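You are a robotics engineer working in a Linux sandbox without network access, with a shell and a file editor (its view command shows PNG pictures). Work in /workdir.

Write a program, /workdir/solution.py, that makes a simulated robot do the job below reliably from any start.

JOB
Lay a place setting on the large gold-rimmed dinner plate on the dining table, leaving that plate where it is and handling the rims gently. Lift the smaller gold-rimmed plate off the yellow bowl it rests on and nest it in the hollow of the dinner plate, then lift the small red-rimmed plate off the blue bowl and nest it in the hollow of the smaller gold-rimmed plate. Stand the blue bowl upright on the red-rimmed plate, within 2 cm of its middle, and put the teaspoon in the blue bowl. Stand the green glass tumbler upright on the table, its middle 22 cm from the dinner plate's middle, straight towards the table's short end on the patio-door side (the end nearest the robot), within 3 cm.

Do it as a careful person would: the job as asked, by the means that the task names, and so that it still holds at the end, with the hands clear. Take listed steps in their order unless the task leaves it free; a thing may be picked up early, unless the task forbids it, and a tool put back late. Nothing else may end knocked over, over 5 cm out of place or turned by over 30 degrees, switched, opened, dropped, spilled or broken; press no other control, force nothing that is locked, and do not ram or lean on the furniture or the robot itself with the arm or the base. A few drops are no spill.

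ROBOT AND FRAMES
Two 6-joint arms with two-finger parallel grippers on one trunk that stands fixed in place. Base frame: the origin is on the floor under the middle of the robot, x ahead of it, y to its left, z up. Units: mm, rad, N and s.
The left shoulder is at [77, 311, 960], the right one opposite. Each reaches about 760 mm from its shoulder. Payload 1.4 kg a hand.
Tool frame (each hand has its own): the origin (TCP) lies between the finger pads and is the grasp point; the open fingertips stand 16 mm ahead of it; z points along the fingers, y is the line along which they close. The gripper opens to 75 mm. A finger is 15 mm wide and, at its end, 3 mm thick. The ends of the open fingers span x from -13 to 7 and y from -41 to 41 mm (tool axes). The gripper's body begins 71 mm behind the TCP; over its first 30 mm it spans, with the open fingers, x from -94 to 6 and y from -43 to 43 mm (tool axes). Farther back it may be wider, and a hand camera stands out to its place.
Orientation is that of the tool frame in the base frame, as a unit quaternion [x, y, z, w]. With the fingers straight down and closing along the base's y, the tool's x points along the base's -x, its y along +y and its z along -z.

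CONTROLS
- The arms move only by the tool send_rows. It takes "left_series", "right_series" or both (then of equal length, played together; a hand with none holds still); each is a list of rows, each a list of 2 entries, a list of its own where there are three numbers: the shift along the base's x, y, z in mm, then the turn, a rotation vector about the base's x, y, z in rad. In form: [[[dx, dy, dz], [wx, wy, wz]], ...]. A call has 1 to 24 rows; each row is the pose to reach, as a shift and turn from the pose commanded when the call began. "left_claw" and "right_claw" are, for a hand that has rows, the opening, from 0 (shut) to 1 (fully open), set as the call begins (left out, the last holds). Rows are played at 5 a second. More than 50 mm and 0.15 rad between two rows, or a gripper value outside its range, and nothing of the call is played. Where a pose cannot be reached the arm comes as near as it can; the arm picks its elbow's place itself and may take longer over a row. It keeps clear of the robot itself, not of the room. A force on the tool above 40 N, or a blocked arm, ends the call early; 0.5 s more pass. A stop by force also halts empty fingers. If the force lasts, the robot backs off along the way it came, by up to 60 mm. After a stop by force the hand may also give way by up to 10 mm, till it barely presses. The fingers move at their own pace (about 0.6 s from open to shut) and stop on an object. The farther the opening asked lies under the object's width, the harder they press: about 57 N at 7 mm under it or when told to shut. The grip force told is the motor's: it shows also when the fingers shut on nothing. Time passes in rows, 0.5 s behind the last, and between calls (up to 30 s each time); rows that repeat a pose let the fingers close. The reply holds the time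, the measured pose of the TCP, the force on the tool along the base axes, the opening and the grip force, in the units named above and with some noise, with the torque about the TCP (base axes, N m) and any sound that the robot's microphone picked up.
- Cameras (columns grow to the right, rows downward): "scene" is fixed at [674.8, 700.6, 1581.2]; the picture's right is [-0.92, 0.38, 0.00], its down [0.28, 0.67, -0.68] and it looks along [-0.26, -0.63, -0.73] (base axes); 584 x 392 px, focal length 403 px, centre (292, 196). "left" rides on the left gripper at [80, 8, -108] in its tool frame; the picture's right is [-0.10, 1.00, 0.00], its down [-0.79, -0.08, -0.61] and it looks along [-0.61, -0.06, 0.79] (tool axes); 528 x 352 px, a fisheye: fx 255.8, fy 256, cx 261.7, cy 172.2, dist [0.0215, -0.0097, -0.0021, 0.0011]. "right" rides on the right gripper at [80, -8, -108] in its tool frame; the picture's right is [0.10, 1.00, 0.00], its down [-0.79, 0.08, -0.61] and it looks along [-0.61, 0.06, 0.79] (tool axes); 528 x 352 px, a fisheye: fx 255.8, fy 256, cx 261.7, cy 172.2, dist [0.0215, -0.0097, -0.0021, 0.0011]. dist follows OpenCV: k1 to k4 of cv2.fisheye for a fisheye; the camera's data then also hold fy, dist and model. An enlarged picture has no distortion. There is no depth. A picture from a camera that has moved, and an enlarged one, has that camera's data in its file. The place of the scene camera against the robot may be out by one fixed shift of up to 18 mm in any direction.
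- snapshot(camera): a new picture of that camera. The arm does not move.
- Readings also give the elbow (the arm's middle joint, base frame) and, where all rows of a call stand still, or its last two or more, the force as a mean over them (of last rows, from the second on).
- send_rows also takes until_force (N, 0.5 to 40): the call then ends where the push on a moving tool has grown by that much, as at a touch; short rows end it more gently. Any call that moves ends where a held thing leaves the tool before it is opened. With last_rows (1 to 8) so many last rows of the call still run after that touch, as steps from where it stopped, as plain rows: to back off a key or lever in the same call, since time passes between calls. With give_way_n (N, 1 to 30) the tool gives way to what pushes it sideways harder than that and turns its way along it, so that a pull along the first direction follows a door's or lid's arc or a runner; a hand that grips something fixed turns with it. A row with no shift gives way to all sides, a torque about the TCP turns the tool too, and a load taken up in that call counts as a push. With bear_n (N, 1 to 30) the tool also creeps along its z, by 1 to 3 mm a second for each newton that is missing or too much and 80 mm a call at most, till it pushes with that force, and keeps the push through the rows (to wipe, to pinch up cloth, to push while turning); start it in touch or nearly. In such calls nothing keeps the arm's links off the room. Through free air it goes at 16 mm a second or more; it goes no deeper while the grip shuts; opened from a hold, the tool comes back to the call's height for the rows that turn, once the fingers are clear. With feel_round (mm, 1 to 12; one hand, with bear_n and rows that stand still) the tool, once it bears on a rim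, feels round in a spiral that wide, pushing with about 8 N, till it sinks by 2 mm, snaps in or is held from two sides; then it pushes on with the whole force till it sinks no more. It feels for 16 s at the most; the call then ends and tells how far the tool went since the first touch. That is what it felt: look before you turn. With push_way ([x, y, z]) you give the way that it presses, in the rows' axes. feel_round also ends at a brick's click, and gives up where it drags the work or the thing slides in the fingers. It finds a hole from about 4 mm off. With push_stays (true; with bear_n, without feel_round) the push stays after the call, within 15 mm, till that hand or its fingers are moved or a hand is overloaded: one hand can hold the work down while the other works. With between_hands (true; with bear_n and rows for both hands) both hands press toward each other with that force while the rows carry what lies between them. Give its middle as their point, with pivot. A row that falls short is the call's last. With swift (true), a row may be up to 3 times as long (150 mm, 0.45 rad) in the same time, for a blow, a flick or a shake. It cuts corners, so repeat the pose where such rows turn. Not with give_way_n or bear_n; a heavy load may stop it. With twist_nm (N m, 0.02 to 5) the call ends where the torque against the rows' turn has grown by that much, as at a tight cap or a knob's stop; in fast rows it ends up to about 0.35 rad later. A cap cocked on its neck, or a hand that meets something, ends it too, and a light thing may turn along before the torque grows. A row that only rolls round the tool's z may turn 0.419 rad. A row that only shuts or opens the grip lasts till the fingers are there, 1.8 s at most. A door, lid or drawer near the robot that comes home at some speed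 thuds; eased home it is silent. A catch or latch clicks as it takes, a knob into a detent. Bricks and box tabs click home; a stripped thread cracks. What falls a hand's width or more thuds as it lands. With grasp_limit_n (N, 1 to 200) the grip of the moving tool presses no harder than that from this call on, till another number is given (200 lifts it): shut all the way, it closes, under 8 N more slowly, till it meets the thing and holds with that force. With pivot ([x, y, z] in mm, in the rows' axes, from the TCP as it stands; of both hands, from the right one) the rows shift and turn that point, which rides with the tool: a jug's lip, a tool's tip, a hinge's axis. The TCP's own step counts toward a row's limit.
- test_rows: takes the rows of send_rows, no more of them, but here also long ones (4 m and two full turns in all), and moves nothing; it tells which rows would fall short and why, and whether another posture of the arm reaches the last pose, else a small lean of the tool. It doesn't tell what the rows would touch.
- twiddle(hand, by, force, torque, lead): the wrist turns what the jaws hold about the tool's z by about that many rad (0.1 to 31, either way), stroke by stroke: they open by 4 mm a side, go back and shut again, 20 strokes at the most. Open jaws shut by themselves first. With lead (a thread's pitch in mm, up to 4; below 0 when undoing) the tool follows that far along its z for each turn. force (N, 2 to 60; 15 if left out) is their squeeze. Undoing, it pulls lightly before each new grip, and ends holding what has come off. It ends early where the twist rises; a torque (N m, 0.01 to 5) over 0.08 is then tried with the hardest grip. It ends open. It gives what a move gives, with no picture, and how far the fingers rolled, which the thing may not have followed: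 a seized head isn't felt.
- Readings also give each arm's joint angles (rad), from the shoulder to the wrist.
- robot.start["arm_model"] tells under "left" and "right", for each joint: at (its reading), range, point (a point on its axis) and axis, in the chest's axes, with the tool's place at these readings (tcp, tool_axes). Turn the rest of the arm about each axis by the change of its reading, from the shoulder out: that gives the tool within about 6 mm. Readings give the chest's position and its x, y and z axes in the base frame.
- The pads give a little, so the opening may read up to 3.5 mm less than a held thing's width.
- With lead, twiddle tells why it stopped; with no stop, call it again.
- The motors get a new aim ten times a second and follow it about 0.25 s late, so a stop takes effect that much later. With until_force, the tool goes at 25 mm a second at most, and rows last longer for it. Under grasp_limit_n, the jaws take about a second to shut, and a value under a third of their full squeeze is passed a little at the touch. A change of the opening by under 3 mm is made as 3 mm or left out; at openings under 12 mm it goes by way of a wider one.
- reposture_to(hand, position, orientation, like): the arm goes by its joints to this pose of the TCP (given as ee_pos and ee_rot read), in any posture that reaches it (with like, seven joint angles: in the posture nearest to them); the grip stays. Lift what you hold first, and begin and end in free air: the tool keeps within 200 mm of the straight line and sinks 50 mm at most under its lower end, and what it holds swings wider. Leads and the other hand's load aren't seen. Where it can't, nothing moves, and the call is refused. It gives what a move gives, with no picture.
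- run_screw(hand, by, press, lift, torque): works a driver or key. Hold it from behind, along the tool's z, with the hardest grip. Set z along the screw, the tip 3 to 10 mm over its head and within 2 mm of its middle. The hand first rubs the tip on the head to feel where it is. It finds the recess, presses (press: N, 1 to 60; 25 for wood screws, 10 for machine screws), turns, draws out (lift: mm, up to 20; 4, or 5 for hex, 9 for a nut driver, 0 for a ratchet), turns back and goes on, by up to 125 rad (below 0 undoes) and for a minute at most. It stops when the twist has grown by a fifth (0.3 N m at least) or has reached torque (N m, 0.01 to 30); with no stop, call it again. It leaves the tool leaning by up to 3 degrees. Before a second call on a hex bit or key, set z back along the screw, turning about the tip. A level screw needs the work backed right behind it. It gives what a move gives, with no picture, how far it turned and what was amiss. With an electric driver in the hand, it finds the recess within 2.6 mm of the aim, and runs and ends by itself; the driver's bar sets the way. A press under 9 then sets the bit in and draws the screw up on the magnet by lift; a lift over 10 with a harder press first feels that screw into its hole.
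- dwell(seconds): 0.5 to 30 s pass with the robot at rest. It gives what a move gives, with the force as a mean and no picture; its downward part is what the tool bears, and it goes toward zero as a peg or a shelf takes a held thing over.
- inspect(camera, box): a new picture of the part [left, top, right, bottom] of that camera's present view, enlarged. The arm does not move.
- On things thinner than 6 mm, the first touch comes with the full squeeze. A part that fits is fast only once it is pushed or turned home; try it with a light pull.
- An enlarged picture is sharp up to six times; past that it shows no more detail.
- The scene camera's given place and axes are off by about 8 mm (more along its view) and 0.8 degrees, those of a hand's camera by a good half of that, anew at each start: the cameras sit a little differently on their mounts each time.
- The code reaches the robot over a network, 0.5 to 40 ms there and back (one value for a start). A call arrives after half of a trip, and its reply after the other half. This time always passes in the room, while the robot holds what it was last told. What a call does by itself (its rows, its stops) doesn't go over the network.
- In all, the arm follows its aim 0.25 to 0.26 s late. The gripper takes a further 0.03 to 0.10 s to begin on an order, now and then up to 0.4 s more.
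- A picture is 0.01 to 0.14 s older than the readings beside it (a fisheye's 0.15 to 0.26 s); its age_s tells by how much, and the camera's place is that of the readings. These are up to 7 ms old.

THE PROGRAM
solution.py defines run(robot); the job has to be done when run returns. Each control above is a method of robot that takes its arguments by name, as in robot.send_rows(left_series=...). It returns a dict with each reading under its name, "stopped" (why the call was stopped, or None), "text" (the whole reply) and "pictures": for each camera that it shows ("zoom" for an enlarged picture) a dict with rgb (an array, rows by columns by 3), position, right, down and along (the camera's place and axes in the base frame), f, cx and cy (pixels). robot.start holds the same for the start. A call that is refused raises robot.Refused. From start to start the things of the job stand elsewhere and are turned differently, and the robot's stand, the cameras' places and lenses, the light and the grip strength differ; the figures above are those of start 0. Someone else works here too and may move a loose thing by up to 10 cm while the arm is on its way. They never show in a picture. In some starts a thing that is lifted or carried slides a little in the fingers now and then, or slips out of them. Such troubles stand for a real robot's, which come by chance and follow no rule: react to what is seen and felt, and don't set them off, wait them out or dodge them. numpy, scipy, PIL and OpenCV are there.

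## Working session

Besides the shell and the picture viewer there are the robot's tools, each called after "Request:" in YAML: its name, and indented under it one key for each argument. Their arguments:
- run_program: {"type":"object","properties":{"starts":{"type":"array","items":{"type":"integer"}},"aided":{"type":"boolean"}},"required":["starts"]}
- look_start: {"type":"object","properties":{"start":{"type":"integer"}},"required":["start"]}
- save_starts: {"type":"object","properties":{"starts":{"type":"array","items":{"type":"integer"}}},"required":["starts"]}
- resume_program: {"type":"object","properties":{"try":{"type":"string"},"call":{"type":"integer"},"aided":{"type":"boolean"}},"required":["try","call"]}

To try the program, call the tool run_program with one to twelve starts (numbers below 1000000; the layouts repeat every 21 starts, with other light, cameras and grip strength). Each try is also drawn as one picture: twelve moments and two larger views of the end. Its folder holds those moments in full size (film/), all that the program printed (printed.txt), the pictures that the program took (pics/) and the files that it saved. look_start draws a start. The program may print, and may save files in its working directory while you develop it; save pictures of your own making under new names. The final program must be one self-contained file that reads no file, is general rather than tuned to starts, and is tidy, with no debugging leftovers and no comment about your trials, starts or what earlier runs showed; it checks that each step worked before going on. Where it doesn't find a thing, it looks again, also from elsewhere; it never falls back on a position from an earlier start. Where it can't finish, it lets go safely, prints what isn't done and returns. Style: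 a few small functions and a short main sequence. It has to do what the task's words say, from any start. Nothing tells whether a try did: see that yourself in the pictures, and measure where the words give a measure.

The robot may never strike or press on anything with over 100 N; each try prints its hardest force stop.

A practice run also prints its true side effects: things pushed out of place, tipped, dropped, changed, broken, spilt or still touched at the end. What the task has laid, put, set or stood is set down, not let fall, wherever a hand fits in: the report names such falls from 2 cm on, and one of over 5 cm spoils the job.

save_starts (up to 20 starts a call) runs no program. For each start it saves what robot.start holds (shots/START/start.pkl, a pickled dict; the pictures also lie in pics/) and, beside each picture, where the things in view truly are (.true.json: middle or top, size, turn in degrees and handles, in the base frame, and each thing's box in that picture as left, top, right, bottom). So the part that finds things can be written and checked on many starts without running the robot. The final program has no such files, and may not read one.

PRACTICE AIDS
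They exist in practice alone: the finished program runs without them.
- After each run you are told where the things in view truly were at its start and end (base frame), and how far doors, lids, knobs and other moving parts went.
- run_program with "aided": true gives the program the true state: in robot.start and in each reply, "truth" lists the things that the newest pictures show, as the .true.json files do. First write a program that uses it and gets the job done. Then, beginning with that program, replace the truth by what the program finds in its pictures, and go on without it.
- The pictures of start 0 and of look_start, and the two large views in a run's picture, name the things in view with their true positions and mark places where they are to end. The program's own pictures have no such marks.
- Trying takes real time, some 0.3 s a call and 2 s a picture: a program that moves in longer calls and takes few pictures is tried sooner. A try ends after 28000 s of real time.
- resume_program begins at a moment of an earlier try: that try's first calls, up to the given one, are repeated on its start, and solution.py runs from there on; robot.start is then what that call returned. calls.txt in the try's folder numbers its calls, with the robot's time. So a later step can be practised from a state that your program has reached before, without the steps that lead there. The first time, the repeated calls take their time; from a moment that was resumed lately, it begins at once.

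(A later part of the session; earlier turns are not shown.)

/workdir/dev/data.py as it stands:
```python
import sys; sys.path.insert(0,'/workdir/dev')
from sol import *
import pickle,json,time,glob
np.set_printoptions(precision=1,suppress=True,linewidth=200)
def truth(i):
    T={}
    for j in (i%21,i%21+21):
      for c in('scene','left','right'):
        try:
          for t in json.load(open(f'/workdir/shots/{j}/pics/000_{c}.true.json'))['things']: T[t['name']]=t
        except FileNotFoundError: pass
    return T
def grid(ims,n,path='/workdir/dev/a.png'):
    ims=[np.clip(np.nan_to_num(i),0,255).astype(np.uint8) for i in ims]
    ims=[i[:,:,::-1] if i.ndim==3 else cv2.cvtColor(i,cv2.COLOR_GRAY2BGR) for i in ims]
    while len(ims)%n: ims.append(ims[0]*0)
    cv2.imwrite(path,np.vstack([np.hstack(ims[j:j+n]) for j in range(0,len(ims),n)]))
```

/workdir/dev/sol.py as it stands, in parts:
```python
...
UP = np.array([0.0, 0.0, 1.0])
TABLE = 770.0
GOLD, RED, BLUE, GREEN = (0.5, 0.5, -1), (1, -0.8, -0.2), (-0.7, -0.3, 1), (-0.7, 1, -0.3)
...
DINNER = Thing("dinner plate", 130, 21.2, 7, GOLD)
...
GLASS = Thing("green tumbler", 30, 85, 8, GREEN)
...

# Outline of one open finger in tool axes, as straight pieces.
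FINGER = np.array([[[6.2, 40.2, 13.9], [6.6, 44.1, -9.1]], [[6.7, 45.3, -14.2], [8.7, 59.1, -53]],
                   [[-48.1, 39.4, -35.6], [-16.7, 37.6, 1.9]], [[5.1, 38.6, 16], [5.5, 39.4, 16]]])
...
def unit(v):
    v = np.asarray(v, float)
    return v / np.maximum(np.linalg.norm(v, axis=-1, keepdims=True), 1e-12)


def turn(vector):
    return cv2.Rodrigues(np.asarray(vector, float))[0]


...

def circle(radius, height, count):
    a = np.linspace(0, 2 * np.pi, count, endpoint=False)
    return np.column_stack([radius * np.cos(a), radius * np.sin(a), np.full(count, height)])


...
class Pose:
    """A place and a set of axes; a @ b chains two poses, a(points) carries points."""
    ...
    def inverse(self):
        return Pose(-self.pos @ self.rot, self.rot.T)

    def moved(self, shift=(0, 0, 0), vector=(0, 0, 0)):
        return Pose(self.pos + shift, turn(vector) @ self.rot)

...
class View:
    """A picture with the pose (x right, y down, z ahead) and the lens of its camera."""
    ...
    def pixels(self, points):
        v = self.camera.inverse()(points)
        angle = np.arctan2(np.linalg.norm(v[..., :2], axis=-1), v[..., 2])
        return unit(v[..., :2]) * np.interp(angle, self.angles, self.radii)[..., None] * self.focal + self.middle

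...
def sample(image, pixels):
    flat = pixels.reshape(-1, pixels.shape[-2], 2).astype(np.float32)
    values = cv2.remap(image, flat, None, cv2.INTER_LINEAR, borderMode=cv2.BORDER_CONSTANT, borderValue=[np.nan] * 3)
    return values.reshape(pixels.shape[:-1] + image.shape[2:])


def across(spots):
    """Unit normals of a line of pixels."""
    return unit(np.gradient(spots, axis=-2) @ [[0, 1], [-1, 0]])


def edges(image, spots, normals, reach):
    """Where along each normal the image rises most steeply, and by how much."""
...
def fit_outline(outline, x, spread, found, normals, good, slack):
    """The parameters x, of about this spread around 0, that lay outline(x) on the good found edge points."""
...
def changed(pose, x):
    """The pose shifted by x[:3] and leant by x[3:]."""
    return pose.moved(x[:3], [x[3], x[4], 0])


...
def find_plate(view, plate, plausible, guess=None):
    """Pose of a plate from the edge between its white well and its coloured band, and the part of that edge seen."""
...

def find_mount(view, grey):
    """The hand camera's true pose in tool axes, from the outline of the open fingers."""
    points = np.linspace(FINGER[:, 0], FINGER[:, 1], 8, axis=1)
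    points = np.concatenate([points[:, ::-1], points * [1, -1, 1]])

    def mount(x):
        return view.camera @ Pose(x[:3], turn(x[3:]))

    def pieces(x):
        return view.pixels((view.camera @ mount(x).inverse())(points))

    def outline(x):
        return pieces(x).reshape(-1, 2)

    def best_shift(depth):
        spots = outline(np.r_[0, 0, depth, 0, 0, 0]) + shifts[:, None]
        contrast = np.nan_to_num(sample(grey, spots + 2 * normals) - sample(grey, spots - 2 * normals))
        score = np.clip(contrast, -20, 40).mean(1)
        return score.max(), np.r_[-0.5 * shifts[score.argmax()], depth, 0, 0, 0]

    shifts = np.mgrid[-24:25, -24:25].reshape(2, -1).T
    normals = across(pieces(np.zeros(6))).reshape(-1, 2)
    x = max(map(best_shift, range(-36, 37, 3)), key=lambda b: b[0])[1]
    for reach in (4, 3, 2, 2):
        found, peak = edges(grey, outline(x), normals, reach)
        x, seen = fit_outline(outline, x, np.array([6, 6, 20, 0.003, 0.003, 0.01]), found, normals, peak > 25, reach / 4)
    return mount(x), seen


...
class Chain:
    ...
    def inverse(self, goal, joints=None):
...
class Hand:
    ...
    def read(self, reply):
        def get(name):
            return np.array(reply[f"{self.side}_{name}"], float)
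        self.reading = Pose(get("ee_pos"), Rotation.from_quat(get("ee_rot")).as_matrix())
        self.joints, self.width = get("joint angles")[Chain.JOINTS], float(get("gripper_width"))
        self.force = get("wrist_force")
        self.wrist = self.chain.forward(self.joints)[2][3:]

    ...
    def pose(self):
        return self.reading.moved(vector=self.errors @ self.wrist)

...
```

View /workdir/dev/a.png

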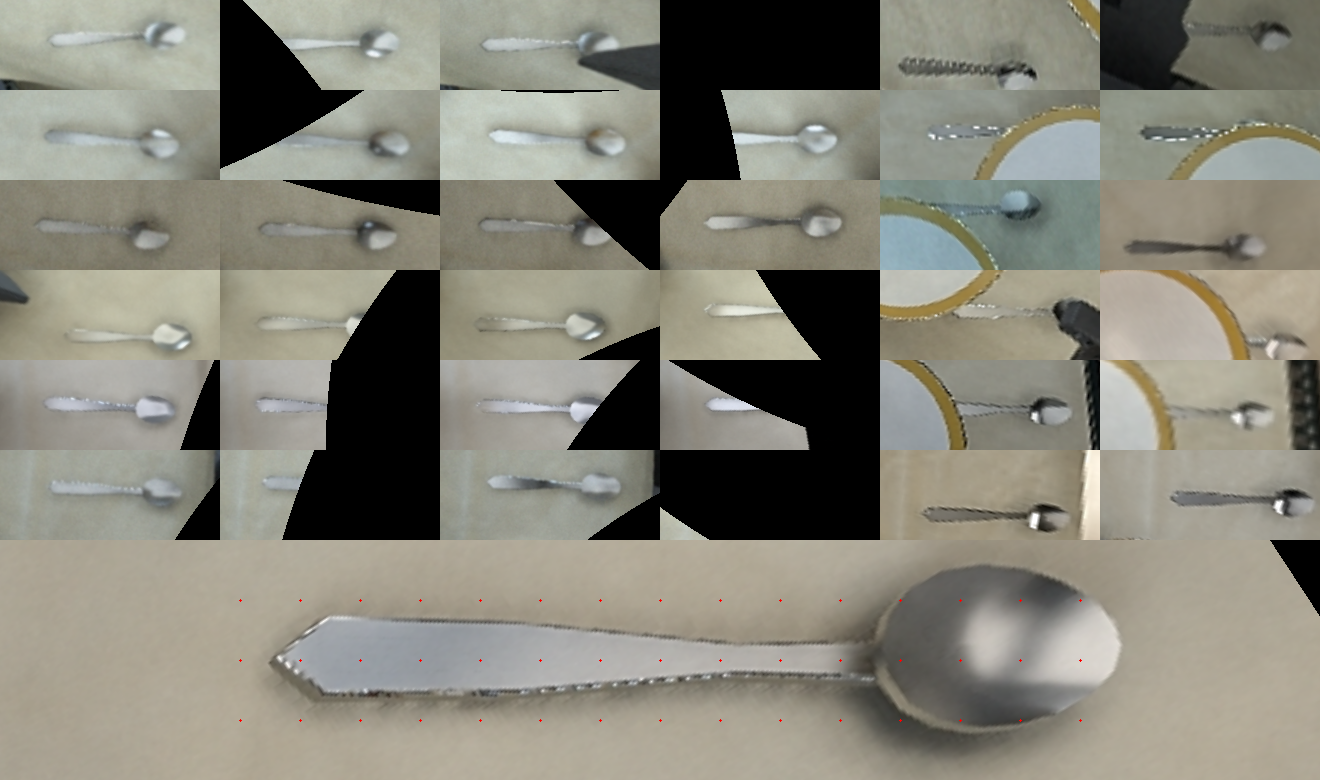

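```bash
cd /workdir; python3 - <<'E'
s=open('dev/p2_vision.py').read()
new='''def find_glass(view, around, reach, lean=0.001):
    """Pose of the tumbler near a pose, from its green silhouette, and the part of that silhouette seen."""
    tint = view.tint(GREEN)
    places = around(np.mgrid[-reach:reach + 1:8, -reach:reach + 1:8, 0:1].reshape(3, -1).T)
    aside = unit(np.cross(places - view.camera.pos, around.axis))

    def greenness(offsets):
        points = [places + side * aside + height * around.axis for side in offsets for height in (20, 45, 70)]
        return np.nan_to_num(sample(tint, view.pixels(np.stack(points, 1))), nan=np.median(tint))

    score = np.percentile(greenness((-17, 0, 17)), 25, axis=1) - np.percentile(greenness((-40, 40)), 70, axis=1)
    start, x = Pose(places[(score * in_reach(places)).argmax()], around.rot), np.zeros(5)
    corners = np.vstack([circle(*GLASS_FOOT, 40), circle(*GLASS_TOP, 40)])
    scale = view.focal[0] / np.linalg.norm(start.pos - view.camera.pos)
    for slack in (10, 6, 3, 3):
        spots = view.pixels(changed(start, x)(corners))
        hull = cv2.convexHull(np.float32(spots), clockwise=False, returnPoints=False).ravel()
        hull = np.r_[hull, hull[0]]
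        run = np.r_[0, np.cumsum(np.linalg.norm(np.diff(spots[hull], axis=0), axis=1))]
        points = np.column_stack([np.interp(np.linspace(0, run[-1], 80), run, c) for c in corners[hull].T])

        def outline(x):
            return view.pixels(changed(start, x)(points))
        normals = across(outline(x))
        found, peak = edges(tint, outline(x), normals, max(2, round(slack * scale)))
        x, seen = fit_outline(outline, x, np.array([50, 50, 100 * lean, lean, lean]), found, normals,
                              peak > 0.06, max(0.7, slack * scale / 3))
    return changed(start, x), seen


def edge_field(view, plane, reach, step):
    """Edge directions (doubled angles, as complex numbers of length up to 1) on a square of a plane."""
    ticks = np.arange(-reach, reach + step, step)
    spots = view.pixels(plane(np.dstack([*np.meshgrid(ticks, ticks), np.zeros((len(ticks),) * 2)])))
    light = np.log(cv2.GaussianBlur(view.rgb, (0, 0), 0.7) + 10)
    field = 0
    for mix in ((0.33, 0.33, 0.33), (-1, -1, 2)):
        down, right = np.gradient(cv2.GaussianBlur(sample(light @ np.float32(mix), spots), (0, 0), 0.8), step)
        field = field + np.nan_to_num(right + 1j * down) ** 2
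    return ticks, field / (np.abs(field) + 0.012 ** 2)


def match_spoon(view, plane, reach, step, headings):
    """The pose in a plane at which the edges run best along the spoon's outline, and how well (up to 1)."""
    ticks, field = edge_field(view, plane, reach + 75, step)
    eye = plane.inverse()(view.camera.pos)
    half, best = int(80 / step), (-1, None)
    for heading in np.radians(headings):
        score = 1
        for part in SPOON_PARTS:
            line = part @ turn(heading * UP).T
            line = (line - line[:, 2:] * eye / max(eye[2], 0.5 * np.linalg.norm(eye))) @ [1, 1j, 0]
            kernel = np.zeros((2 * half + 1,) * 2, complex)
            cells = np.rint([line.imag / step, line.real / step]).astype(int) + half
            np.add.at(kernel, tuple(cells), -np.exp(2j * np.angle(np.gradient(line))) / len(line))
            score = score * np.clip(sum(cv2.filter2D(np.float32(get(field)), -1, np.float32(get(kernel)),
                                                     borderType=cv2.BORDER_CONSTANT) for get in (np.real, np.imag)), 0, 1)
        _, top, _, (column, row) = cv2.minMaxLoc(score)
        if top > best[0]:
            best = top, plane @ Pose([ticks[column], ticks[row], 0], turn(heading * UP))
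    return best[1], np.sqrt(best[0])


def find_spoon(view, around, reach):
    """Pose of the spoon (x towards its head) in the plane of a pose near it."""
    rough, _ = match_spoon(view, around, reach, 2, range(0, 360, 5))
    return match_spoon(view, rough, 5, 0.6, range(-6, 7))


'''
s=s.replace('def find_mount',new+'def find_mount')
open('dev/p2_vision.py','w').write(s)
s=open('dev/p0_head.py').read()
s=s.replace('''
# Outline of one''','''GLASS_FOOT, GLASS_TOP = (24, 7), (28, 85)  # radius and height of the two ends of the tumbler's green part

# Outlines of the spoon's handle and head; x runs from its middle towards the head.
_ALONG, _ROUND = np.linspace(28, -67.5, 96), np.linspace(-2.9, 2.9, 100)
_HALF_WIDTH = np.interp(_ALONG, [-67.5, -59, -35, 8], [0, 6.3, 5.8, 2.8])
SPOON_PARTS = (np.c_[np.r_[_ALONG, _ALONG[::-1]], np.r_[_HALF_WIDTH, -_HALF_WIDTH[::-1]], np.full(192, 2)],
               np.c_[48 + 19.5 * np.cos(_ROUND), 13 * np.sin(_ROUND), np.full(100, 6.5)])

# Outline of one''')
open('dev/p0_head.py','w').write(s)
s=open('dev/p1_geom.py').read()
s=s.replace('''def circle(''','''def in_reach(places):
    """Whether places lie on the stretch of table that the arms can work on."""
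    return (np.abs(places[..., 0] - 480) < 320) & (np.abs(places[..., 1]) < 500)


def circle(''')
open('dev/p1_geom.py','w').write(s)
E
cat dev/p[0-3]*.py > dev/sol.py
cat > dev/t10.py <<'E'
from data import *
HV=pickle.load(open('dev/hv.pkl','rb'))
mid=Pose([450,0,TABLE])
t0=time.time()
for i,s,j,pic,p,R in HV:
    v=View(pic,Pose(p,R))
    if j==0:
        t=truth(i)['teaspoon']; q,sc=find_spoon(v,Pose([400,200 if s=='left' else -200,TABLE]),220)
        print(i,s,j,'spoon',q.pos-t['centre'],'%.0f %.2f'%((np.degrees(np.arctan2(q.rot[1,0],q.rot[0,0]))-t['yaw']+180)%360-180,sc))
    if s=='right' and j in(0,2):
        t=truth(i)['green juice tumbler']; q,sc=find_glass(v,mid,480); print('                                          ',i,j,'glass',(q.pos-t['centre'])[:2],'%.2f'%sc)
print(time.time()-t0)
for i in range(40):
    v=View(pickle.load(open(f'shots/{i}/start.pkl','rb'))['pictures']['scene']); T=truth(i)
    d,_=find_plate(v,DINNER,lambda p:abs(p.pos[2]-TABLE)<50); v.camera=v.camera.moved(np.r_[T['gold rimmed dinner plate']['centre'][:2],770]-d.pos)
    q,sc=find_glass(v,mid,480); print(i,(q.pos-T['green juice tumbler']['centre'])[:2].round(),'%.2f'%sc,end=' | ')
E
python3 dev/t10.py 2>&1 | grep -v -i 'warn\|sqrt'
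```

```text
4 left 0 spoon [342.8 -68.1  -3. ] 7 0.64
4 right 0 spoon [ 5.  -1.2 -3. ] -2 0.81
                                           4 0 glass [10.9 21.9] 0.24
                                           4 2 glass [12.1 10.7] 0.16
1 left 0 spoon [-168.2 -270.1   -3. ] 42 0.63
1 right 0 spoon [   2.3 -714.2   -3. ] -42 0.56
                                           1 0 glass [ 3.9 10.3] 0.55
                                           1 2 glass [-9.   3.4] 0.45
5 left 0 spoon [  52.  -331.1   -3. ] -138 0.66
5 right 0 spoon [ 184.2 -319.4   -3. ] 95 0.64
                                           5 0 glass [15.8  4.1] 0.79
                                           5 2 glass [ 272.5 -168.4] 0.05
7 left 0 spoon [-23.2  12.1  -3. ] -2 0.80
7 right 0 spoon [   1.2 -702.6   -3. ] 167 0.55
                                           7 0 glass [17.6 17.2] 0.26
                                           7 2 glass [ 4.4 17.9] 0.62
12 left 0 spoon [ 2.  -0.2 -3. ] -4 0.79
12 right 0 spoon [ 256.5 -261.    -3. ] -91 0.67
                                           12 0 glass [19.1 -3.7] 0.23
                                           12 2 glass [-5.2 -2.4] 0.57
14 left 0 spoon [-3. -6. -3.] -4 0.75
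14 right 0 spoon [ 253.1 -249.1   -3. ] -11 0.63
                                           14 0 glass [-9.1  6.7] 0.64
                                           14 2 glass [-13.7  -0.8] 0.68
16.76007604598999
0 [-4. -0.] 0.99 | 1 [-0. -5.] 0.96 | 2 [-4.  5.] 0.78 | 3 [-3.  1.] 1.00 | 4 [-7.  2.] 0.99 | 5 [-3. -9.] 1.00 | 6 [-1. -6.] 0.96 | 7 [-7. -5.] 1.00 | 8 [-2. -2.] 0.75 | 9 [-4.  3.] 0.93 | 10 [ 2. -4.] 1.00 | 11 [-2. -2.] 0.65 | 12 [ 170. -211.] 0.24 | 13 [-6.  3.] 0.65 | 14 [-6.  2.] 0.90 | 15 [-4.  0.] 0.64 | 16 [-1. -2.] 0.97 | 17 [-25.  33.] 0.20 | 18 [-1. -2.] 0.81 | 19 [-0. -5.] 1.00 | 20 [-0. -1.] 1.00 | 21 [-2. -2.] 1.00 | 22 [-3. -4.] 1.00 | 23 [-9. -4.] 0.99 | 24 [-8.  2.] 0.66 | 25 [-1.  2.] 0.93 | 26 [-2.  4.] 0.78 | 27 [28. 23.] 0.30 | 28 [-7.  1.] 0.79 | 29 [-2.  0.] 0.84 | 30 [-3.  0.] 0.66 | 31 [-15.  -2.] 0.29 | 32 [-27.   2.] 0.30 | 33 [-4.  3.] 0.25 | 34 [-1. -8.] 1.00 | 35 [-8.  2.] 0.90 | 36 [-9. -1.] 0.90 | 37 [-3.  1.] 0.99 | 38 [-2. -1.] 0.74 | 39 [-0.  3.] 1.00 | 
```

```bash
cd /workdir; cat > dev/t11.py <<'E'
from data import *
HV=pickle.load(open('dev/hv.pkl','rb'))
mid=Pose([450,0,TABLE]); ims=[];im2=[];im3=[]
for i,s,j,pic,p,R in HV:
    v=View(pic,Pose(p,R))
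    if s=='right' and j==2:
        q,sc=find_glass(v,mid,480); im=cv2.resize(v.rgb,None,fx=2,fy=2); 
        for u in v.pixels(q(np.vstack([circle(*GLASS_FOOT,20),circle(*GLASS_TOP,20)]))): cv2.circle(im,tuple((2*u+1).astype(int)),1,(255,0,0),-1)
        c=2*v.pixels(np.array(truth(i)['green juice tumbler']['centre']))
        ims.append(cv2.getRectSubPix(im,(240,240),tuple(c))); im2.append(cv2.getRectSubPix(cv2.resize(128+500*v.tint(GREEN),None,fx=2,fy=2),(240,240),tuple(c)))
    if s=='left' and j==0:
        t=truth(i)['teaspoon']; tk,f=edge_field(v,Pose([*t['centre'][:2],770]),119,2); im3.append(cv2.resize(255*np.abs(f),(240,240)))
grid(ims+im2+im3,6)
E
python3 dev/t11.py
```

```text
(no output)
```

View /workdir/dev/a.png

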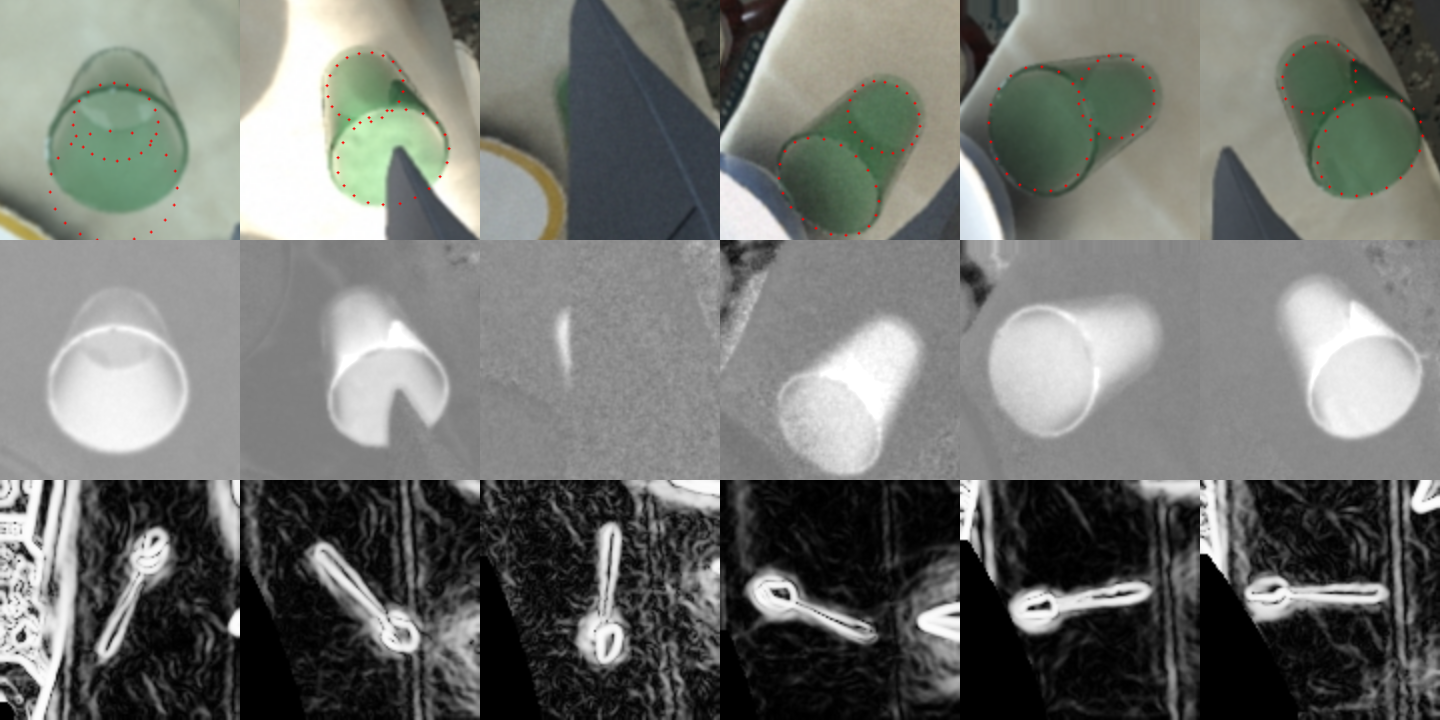

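```bash
cd /workdir; python3 - <<'E'
s=open('dev/p2_vision.py').read()
a=s.index('def find_glass'); b=s.index('def find_mount')
new='''def silhouette(view, pose, corners, count):
    """Points of a convex body, in its own axes, that are evenly spread along its silhouette."""
    spots = view.pixels(pose(corners))
    hull = cv2.convexHull(np.float32(spots), returnPoints=False).ravel()
    hull = np.r_[hull, hull[0]]
    run = np.r_[0, np.cumsum(np.linalg.norm(np.diff(spots[hull], axis=0), axis=1))]
    return np.column_stack([np.interp(np.linspace(0, run[-1], count), run, c) for c in corners[hull].T])


def find_glass(view, around, reach, lean=0.001):
    """Pose of the tumbler near a pose, from its green silhouette, and the part of that silhouette seen."""
    places = around(np.mgrid[-reach:reach + 1:7, -reach:reach + 1:7, 0:1].reshape(3, -1).T)
    aside = unit(np.cross(places - view.camera.pos, around.axis))
    ahead = np.cross(around.axis, aside)
    tint = cv2.GaussianBlur(view.tint(GREEN), (0, 0), 0.7)
    green = np.clip((tint - np.median(tint) - 0.02) / 0.1, 0, 1)

    def greenness(offsets):
        points = np.stack([places + a * aside + b * ahead + c * around.axis for a, b, c in offsets], 1)
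        return np.nan_to_num(sample(green, view.pixels(points))).mean(1)

    inside = greenness(itertools.product((-18, 0, 18), (-10, 10), (15, 45, 80)))
    outside = greenness([*itertools.product((-40, 40), [0], (15, 45, 80)), (0, 45, 90), (0, -40, 0)])
    start, x = Pose(places[((inside - outside) * in_reach(places)).argmax()], around.rot), np.zeros(5)
    corners = np.vstack([circle(GLASS_FOOT, 3, 40), circle(GLASS.radius, GLASS.height, 40)])
    scale = view.focal[0] / np.linalg.norm(start.pos - view.camera.pos)

    def outline(x):
        return view.pixels(changed(start, x)(points))

    for slack in (8, 5, 3, 3):
        points = silhouette(view, changed(start, x), corners, 80)
        normals = across(outline(x))
        found, peak = edges(green, outline(x), normals, np.clip(round(slack * scale), 2, 30))
        x, seen = fit_outline(outline, x, np.array([50, 50, 100 * lean, lean, lean]), found, normals,
                              peak > 0.25, max(0.8, slack * scale / 3))
    return changed(start, x), seen


def edge_field(view, plane, reach, step):
    """Edge directions (doubled angles, as complex numbers of length up to 1) on a square of a plane."""
    ticks = np.arange(-reach, reach + step, step)
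    spots = view.pixels(plane(np.dstack([*np.meshgrid(ticks, ticks), np.zeros((len(ticks),) * 2)])))
    light = np.log(cv2.GaussianBlur(view.rgb, (0, 0), 0.7) + 10)
    field = 0
    for mix in ((0.33, 0.33, 0.33), (-1, -1, 2)):
        down, right = np.gradient(cv2.GaussianBlur(sample(light @ np.float32(mix), spots), (0, 0), 0.7), step)
        field = field + np.nan_to_num(right + 1j * down) ** 2
    return ticks, field / (np.abs(field) + 0.012 ** 2)


def mean_along(field, line, weights):
    """For every cell of a field, the weighted mean along a line (cells as complex numbers) laid around it."""
    half = int(np.abs(line).max()) + 1
    kernel = np.zeros((2 * half + 1,) * 2, np.float32)
    np.add.at(kernel, tuple(np.rint([line.imag, line.real]).astype(int) + half), weights / len(line))
    return cv2.filter2D(np.float32(field), -1, kernel, borderType=cv2.BORDER_CONSTANT)


def match_spoon(view, plane, reach, step, headings, wary):
    """The pose in a plane at which the edges run best along the spoon's outline, and how well (up to 1).

    With wary, sharp edges around the outline count against it.
    """
    ticks, field = edge_field(view, plane, reach + 75, step)
    eye = unit(plane.inverse()(view.camera.pos))
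    best = -1, None
    for heading in np.radians(headings):
        score = np.exp(-4 * wary * mean_along(np.abs(field) ** 4, SPOON_MARGIN * np.exp(1j * heading) / step, 1))
        for part in SPOON_PARTS:
            line = (part @ turn(heading * UP).T - part[:, 2:] * eye / max(eye[2], 0.5)) @ [1, 1j, 0] / step
            facing = -np.exp(2j * np.angle(np.gradient(line)))
            score *= np.maximum(mean_along(field.real, line, facing.real) + mean_along(field.imag, line, facing.imag), 0)
        _, top, _, (column, row) = cv2.minMaxLoc(score)
        if top > best[0]:
            best = top, plane @ Pose([ticks[column], ticks[row], 0], turn(heading * UP))
    return best[1], np.sqrt(best[0])


def find_spoon(view, around, reach):
    """Pose of the spoon (x towards its head) in the plane of a pose near it, and how well it matches."""
    rough, match = match_spoon(view, around, reach, 1.6, range(0, 360, 4), True)
    return match_spoon(view, rough, 5, 0.6, range(-5, 6), False)[0], match


'''
open('dev/p2_vision.py','w').write(s[:a]+new+s[b:])
s=open('dev/p0_head.py').read()
s=s.replace("GLASS_FOOT, GLASS_TOP = (24, 7), (28, 85)  # radius and height of the two ends of the tumbler's green part","GLASS_FOOT = 25.5")
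s=s.replace("np.full(100, 6.5)])\n","np.full(100, 6.5)])\nSPOON_MARGIN = 88 * np.cos(1.08 * _ROUND) + 1j * (28 + 8 * np.cos(_ROUND)) * np.sin(1.08 * _ROUND)\n")
open('dev/p0_head.py','w').write(s)
E
cat dev/p[0-3]*.py > dev/sol.py; python3 dev/t10.py 2>&1 | grep -v -i 'warn\|sqrt' | sed 's/   */ /g'
```

```text
4 left 0 spoon [ 9. -0.5 -3. ] 3 0.63
4 right 0 spoon [ 4.7 -0.7 -3. ] -1 0.69
 4 0 glass [ 6.6 16.7] 0.29
 4 2 glass [-0. -2.] 0.93
1 left 0 spoon [ 5.1 -4.3 -3. ] -5 0.62
1 right 0 spoon [ 72. -237. -3.] 29 0.44
 1 0 glass [ 5.8 12.4] 0.49
 1 2 glass [-7.4 1.9] 0.55
5 left 0 spoon [ 6.1 -8.2 -3. ] -3 0.66
5 right 0 spoon [ 184.8 -319.6 -3. ] 94 0.40
 5 0 glass [16. 2.9] 0.80
 5 2 glass [-113.3 -106.4] 0.14
7 left 0 spoon [-23.1 12.2 -3. ] -2 0.74
7 right 0 spoon [ 36. -270. -3.] -144 0.38
 7 0 glass [14.5 16.8] 0.29
 7 2 glass [ 2.6 17. ] 0.49
12 left 0 spoon [ 1.6 -0.4 -3. ] -4 0.75
12 right 0 spoon [ 256.5 -261.3 -3. ] -91 0.52
 12 0 glass [20. -0.8] 0.34
 12 2 glass [ 9. -5.5] 0.26
14 left 0 spoon [-2.8 -6. -3. ] -4 0.67
14 right 0 spoon [ 143.4 -134. -3. ] 89 0.47
 14 0 glass [-8.1 5.9] 0.75
 14 2 glass [-12. -1.8] 0.75
31.04567790031433
0 [-3. 1.] 1.00 | 1 [ 0. -4.] 0.94 | 2 [-3. 2.] 0.72 | 3 [-2. 3.] 1.00 | 4 [-3. 4.] 0.97 | 5 [-1. -7.] 1.00 | 6 [ 0. -4.] 1.00 | 7 [-5. -3.] 1.00 | 8 [-0. -2.] 0.93 | 9 [-0. 3.] 0.86 | 10 [ 4. -3.] 1.00 | 11 [-0. -2.] 0.79 | 12 [ 169. -203.] 0.28 | 13 [-5. 1.] 0.79 | 14 [-2. 3.] 0.72 | 15 [-3. 1.] 0.65 | 16 [ 0. -0.] 1.00 | 17 [2. 2.] 0.36 | 18 [ 1. -2.] 0.69 | 19 [ 0. -4.] 1.00 | 20 [1. 2.] 0.97 | 21 [-0. -1.] 1.00 | 22 [-2. -3.] 1.00 | 23 [-6. -3.] 0.97 | 24 [-4. 1.] 0.53 | 25 [-0. 3.] 0.93 | 26 [-2. 3.] 0.82 | 27 [ 1. -1.] 0.76 | 28 [-21. -1.] 0.47 | 29 [-2. 0.] 0.99 | 30 [-2. 0.] 0.70 | 31 [-2. -3.] 0.57 | 32 [-23. 2.]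 0.39 | 33 [-20. 1.] 0.12 | 34 [-0. -6.] 1.00 | 35 [-5. 1.] 0.69 | 36 [-7. -0.] 1.00 | 37 [-0. 2.] 1.00 | 38 [-0. -2.] 0.75 | 39 [1. 5.] 1.00 | 
```

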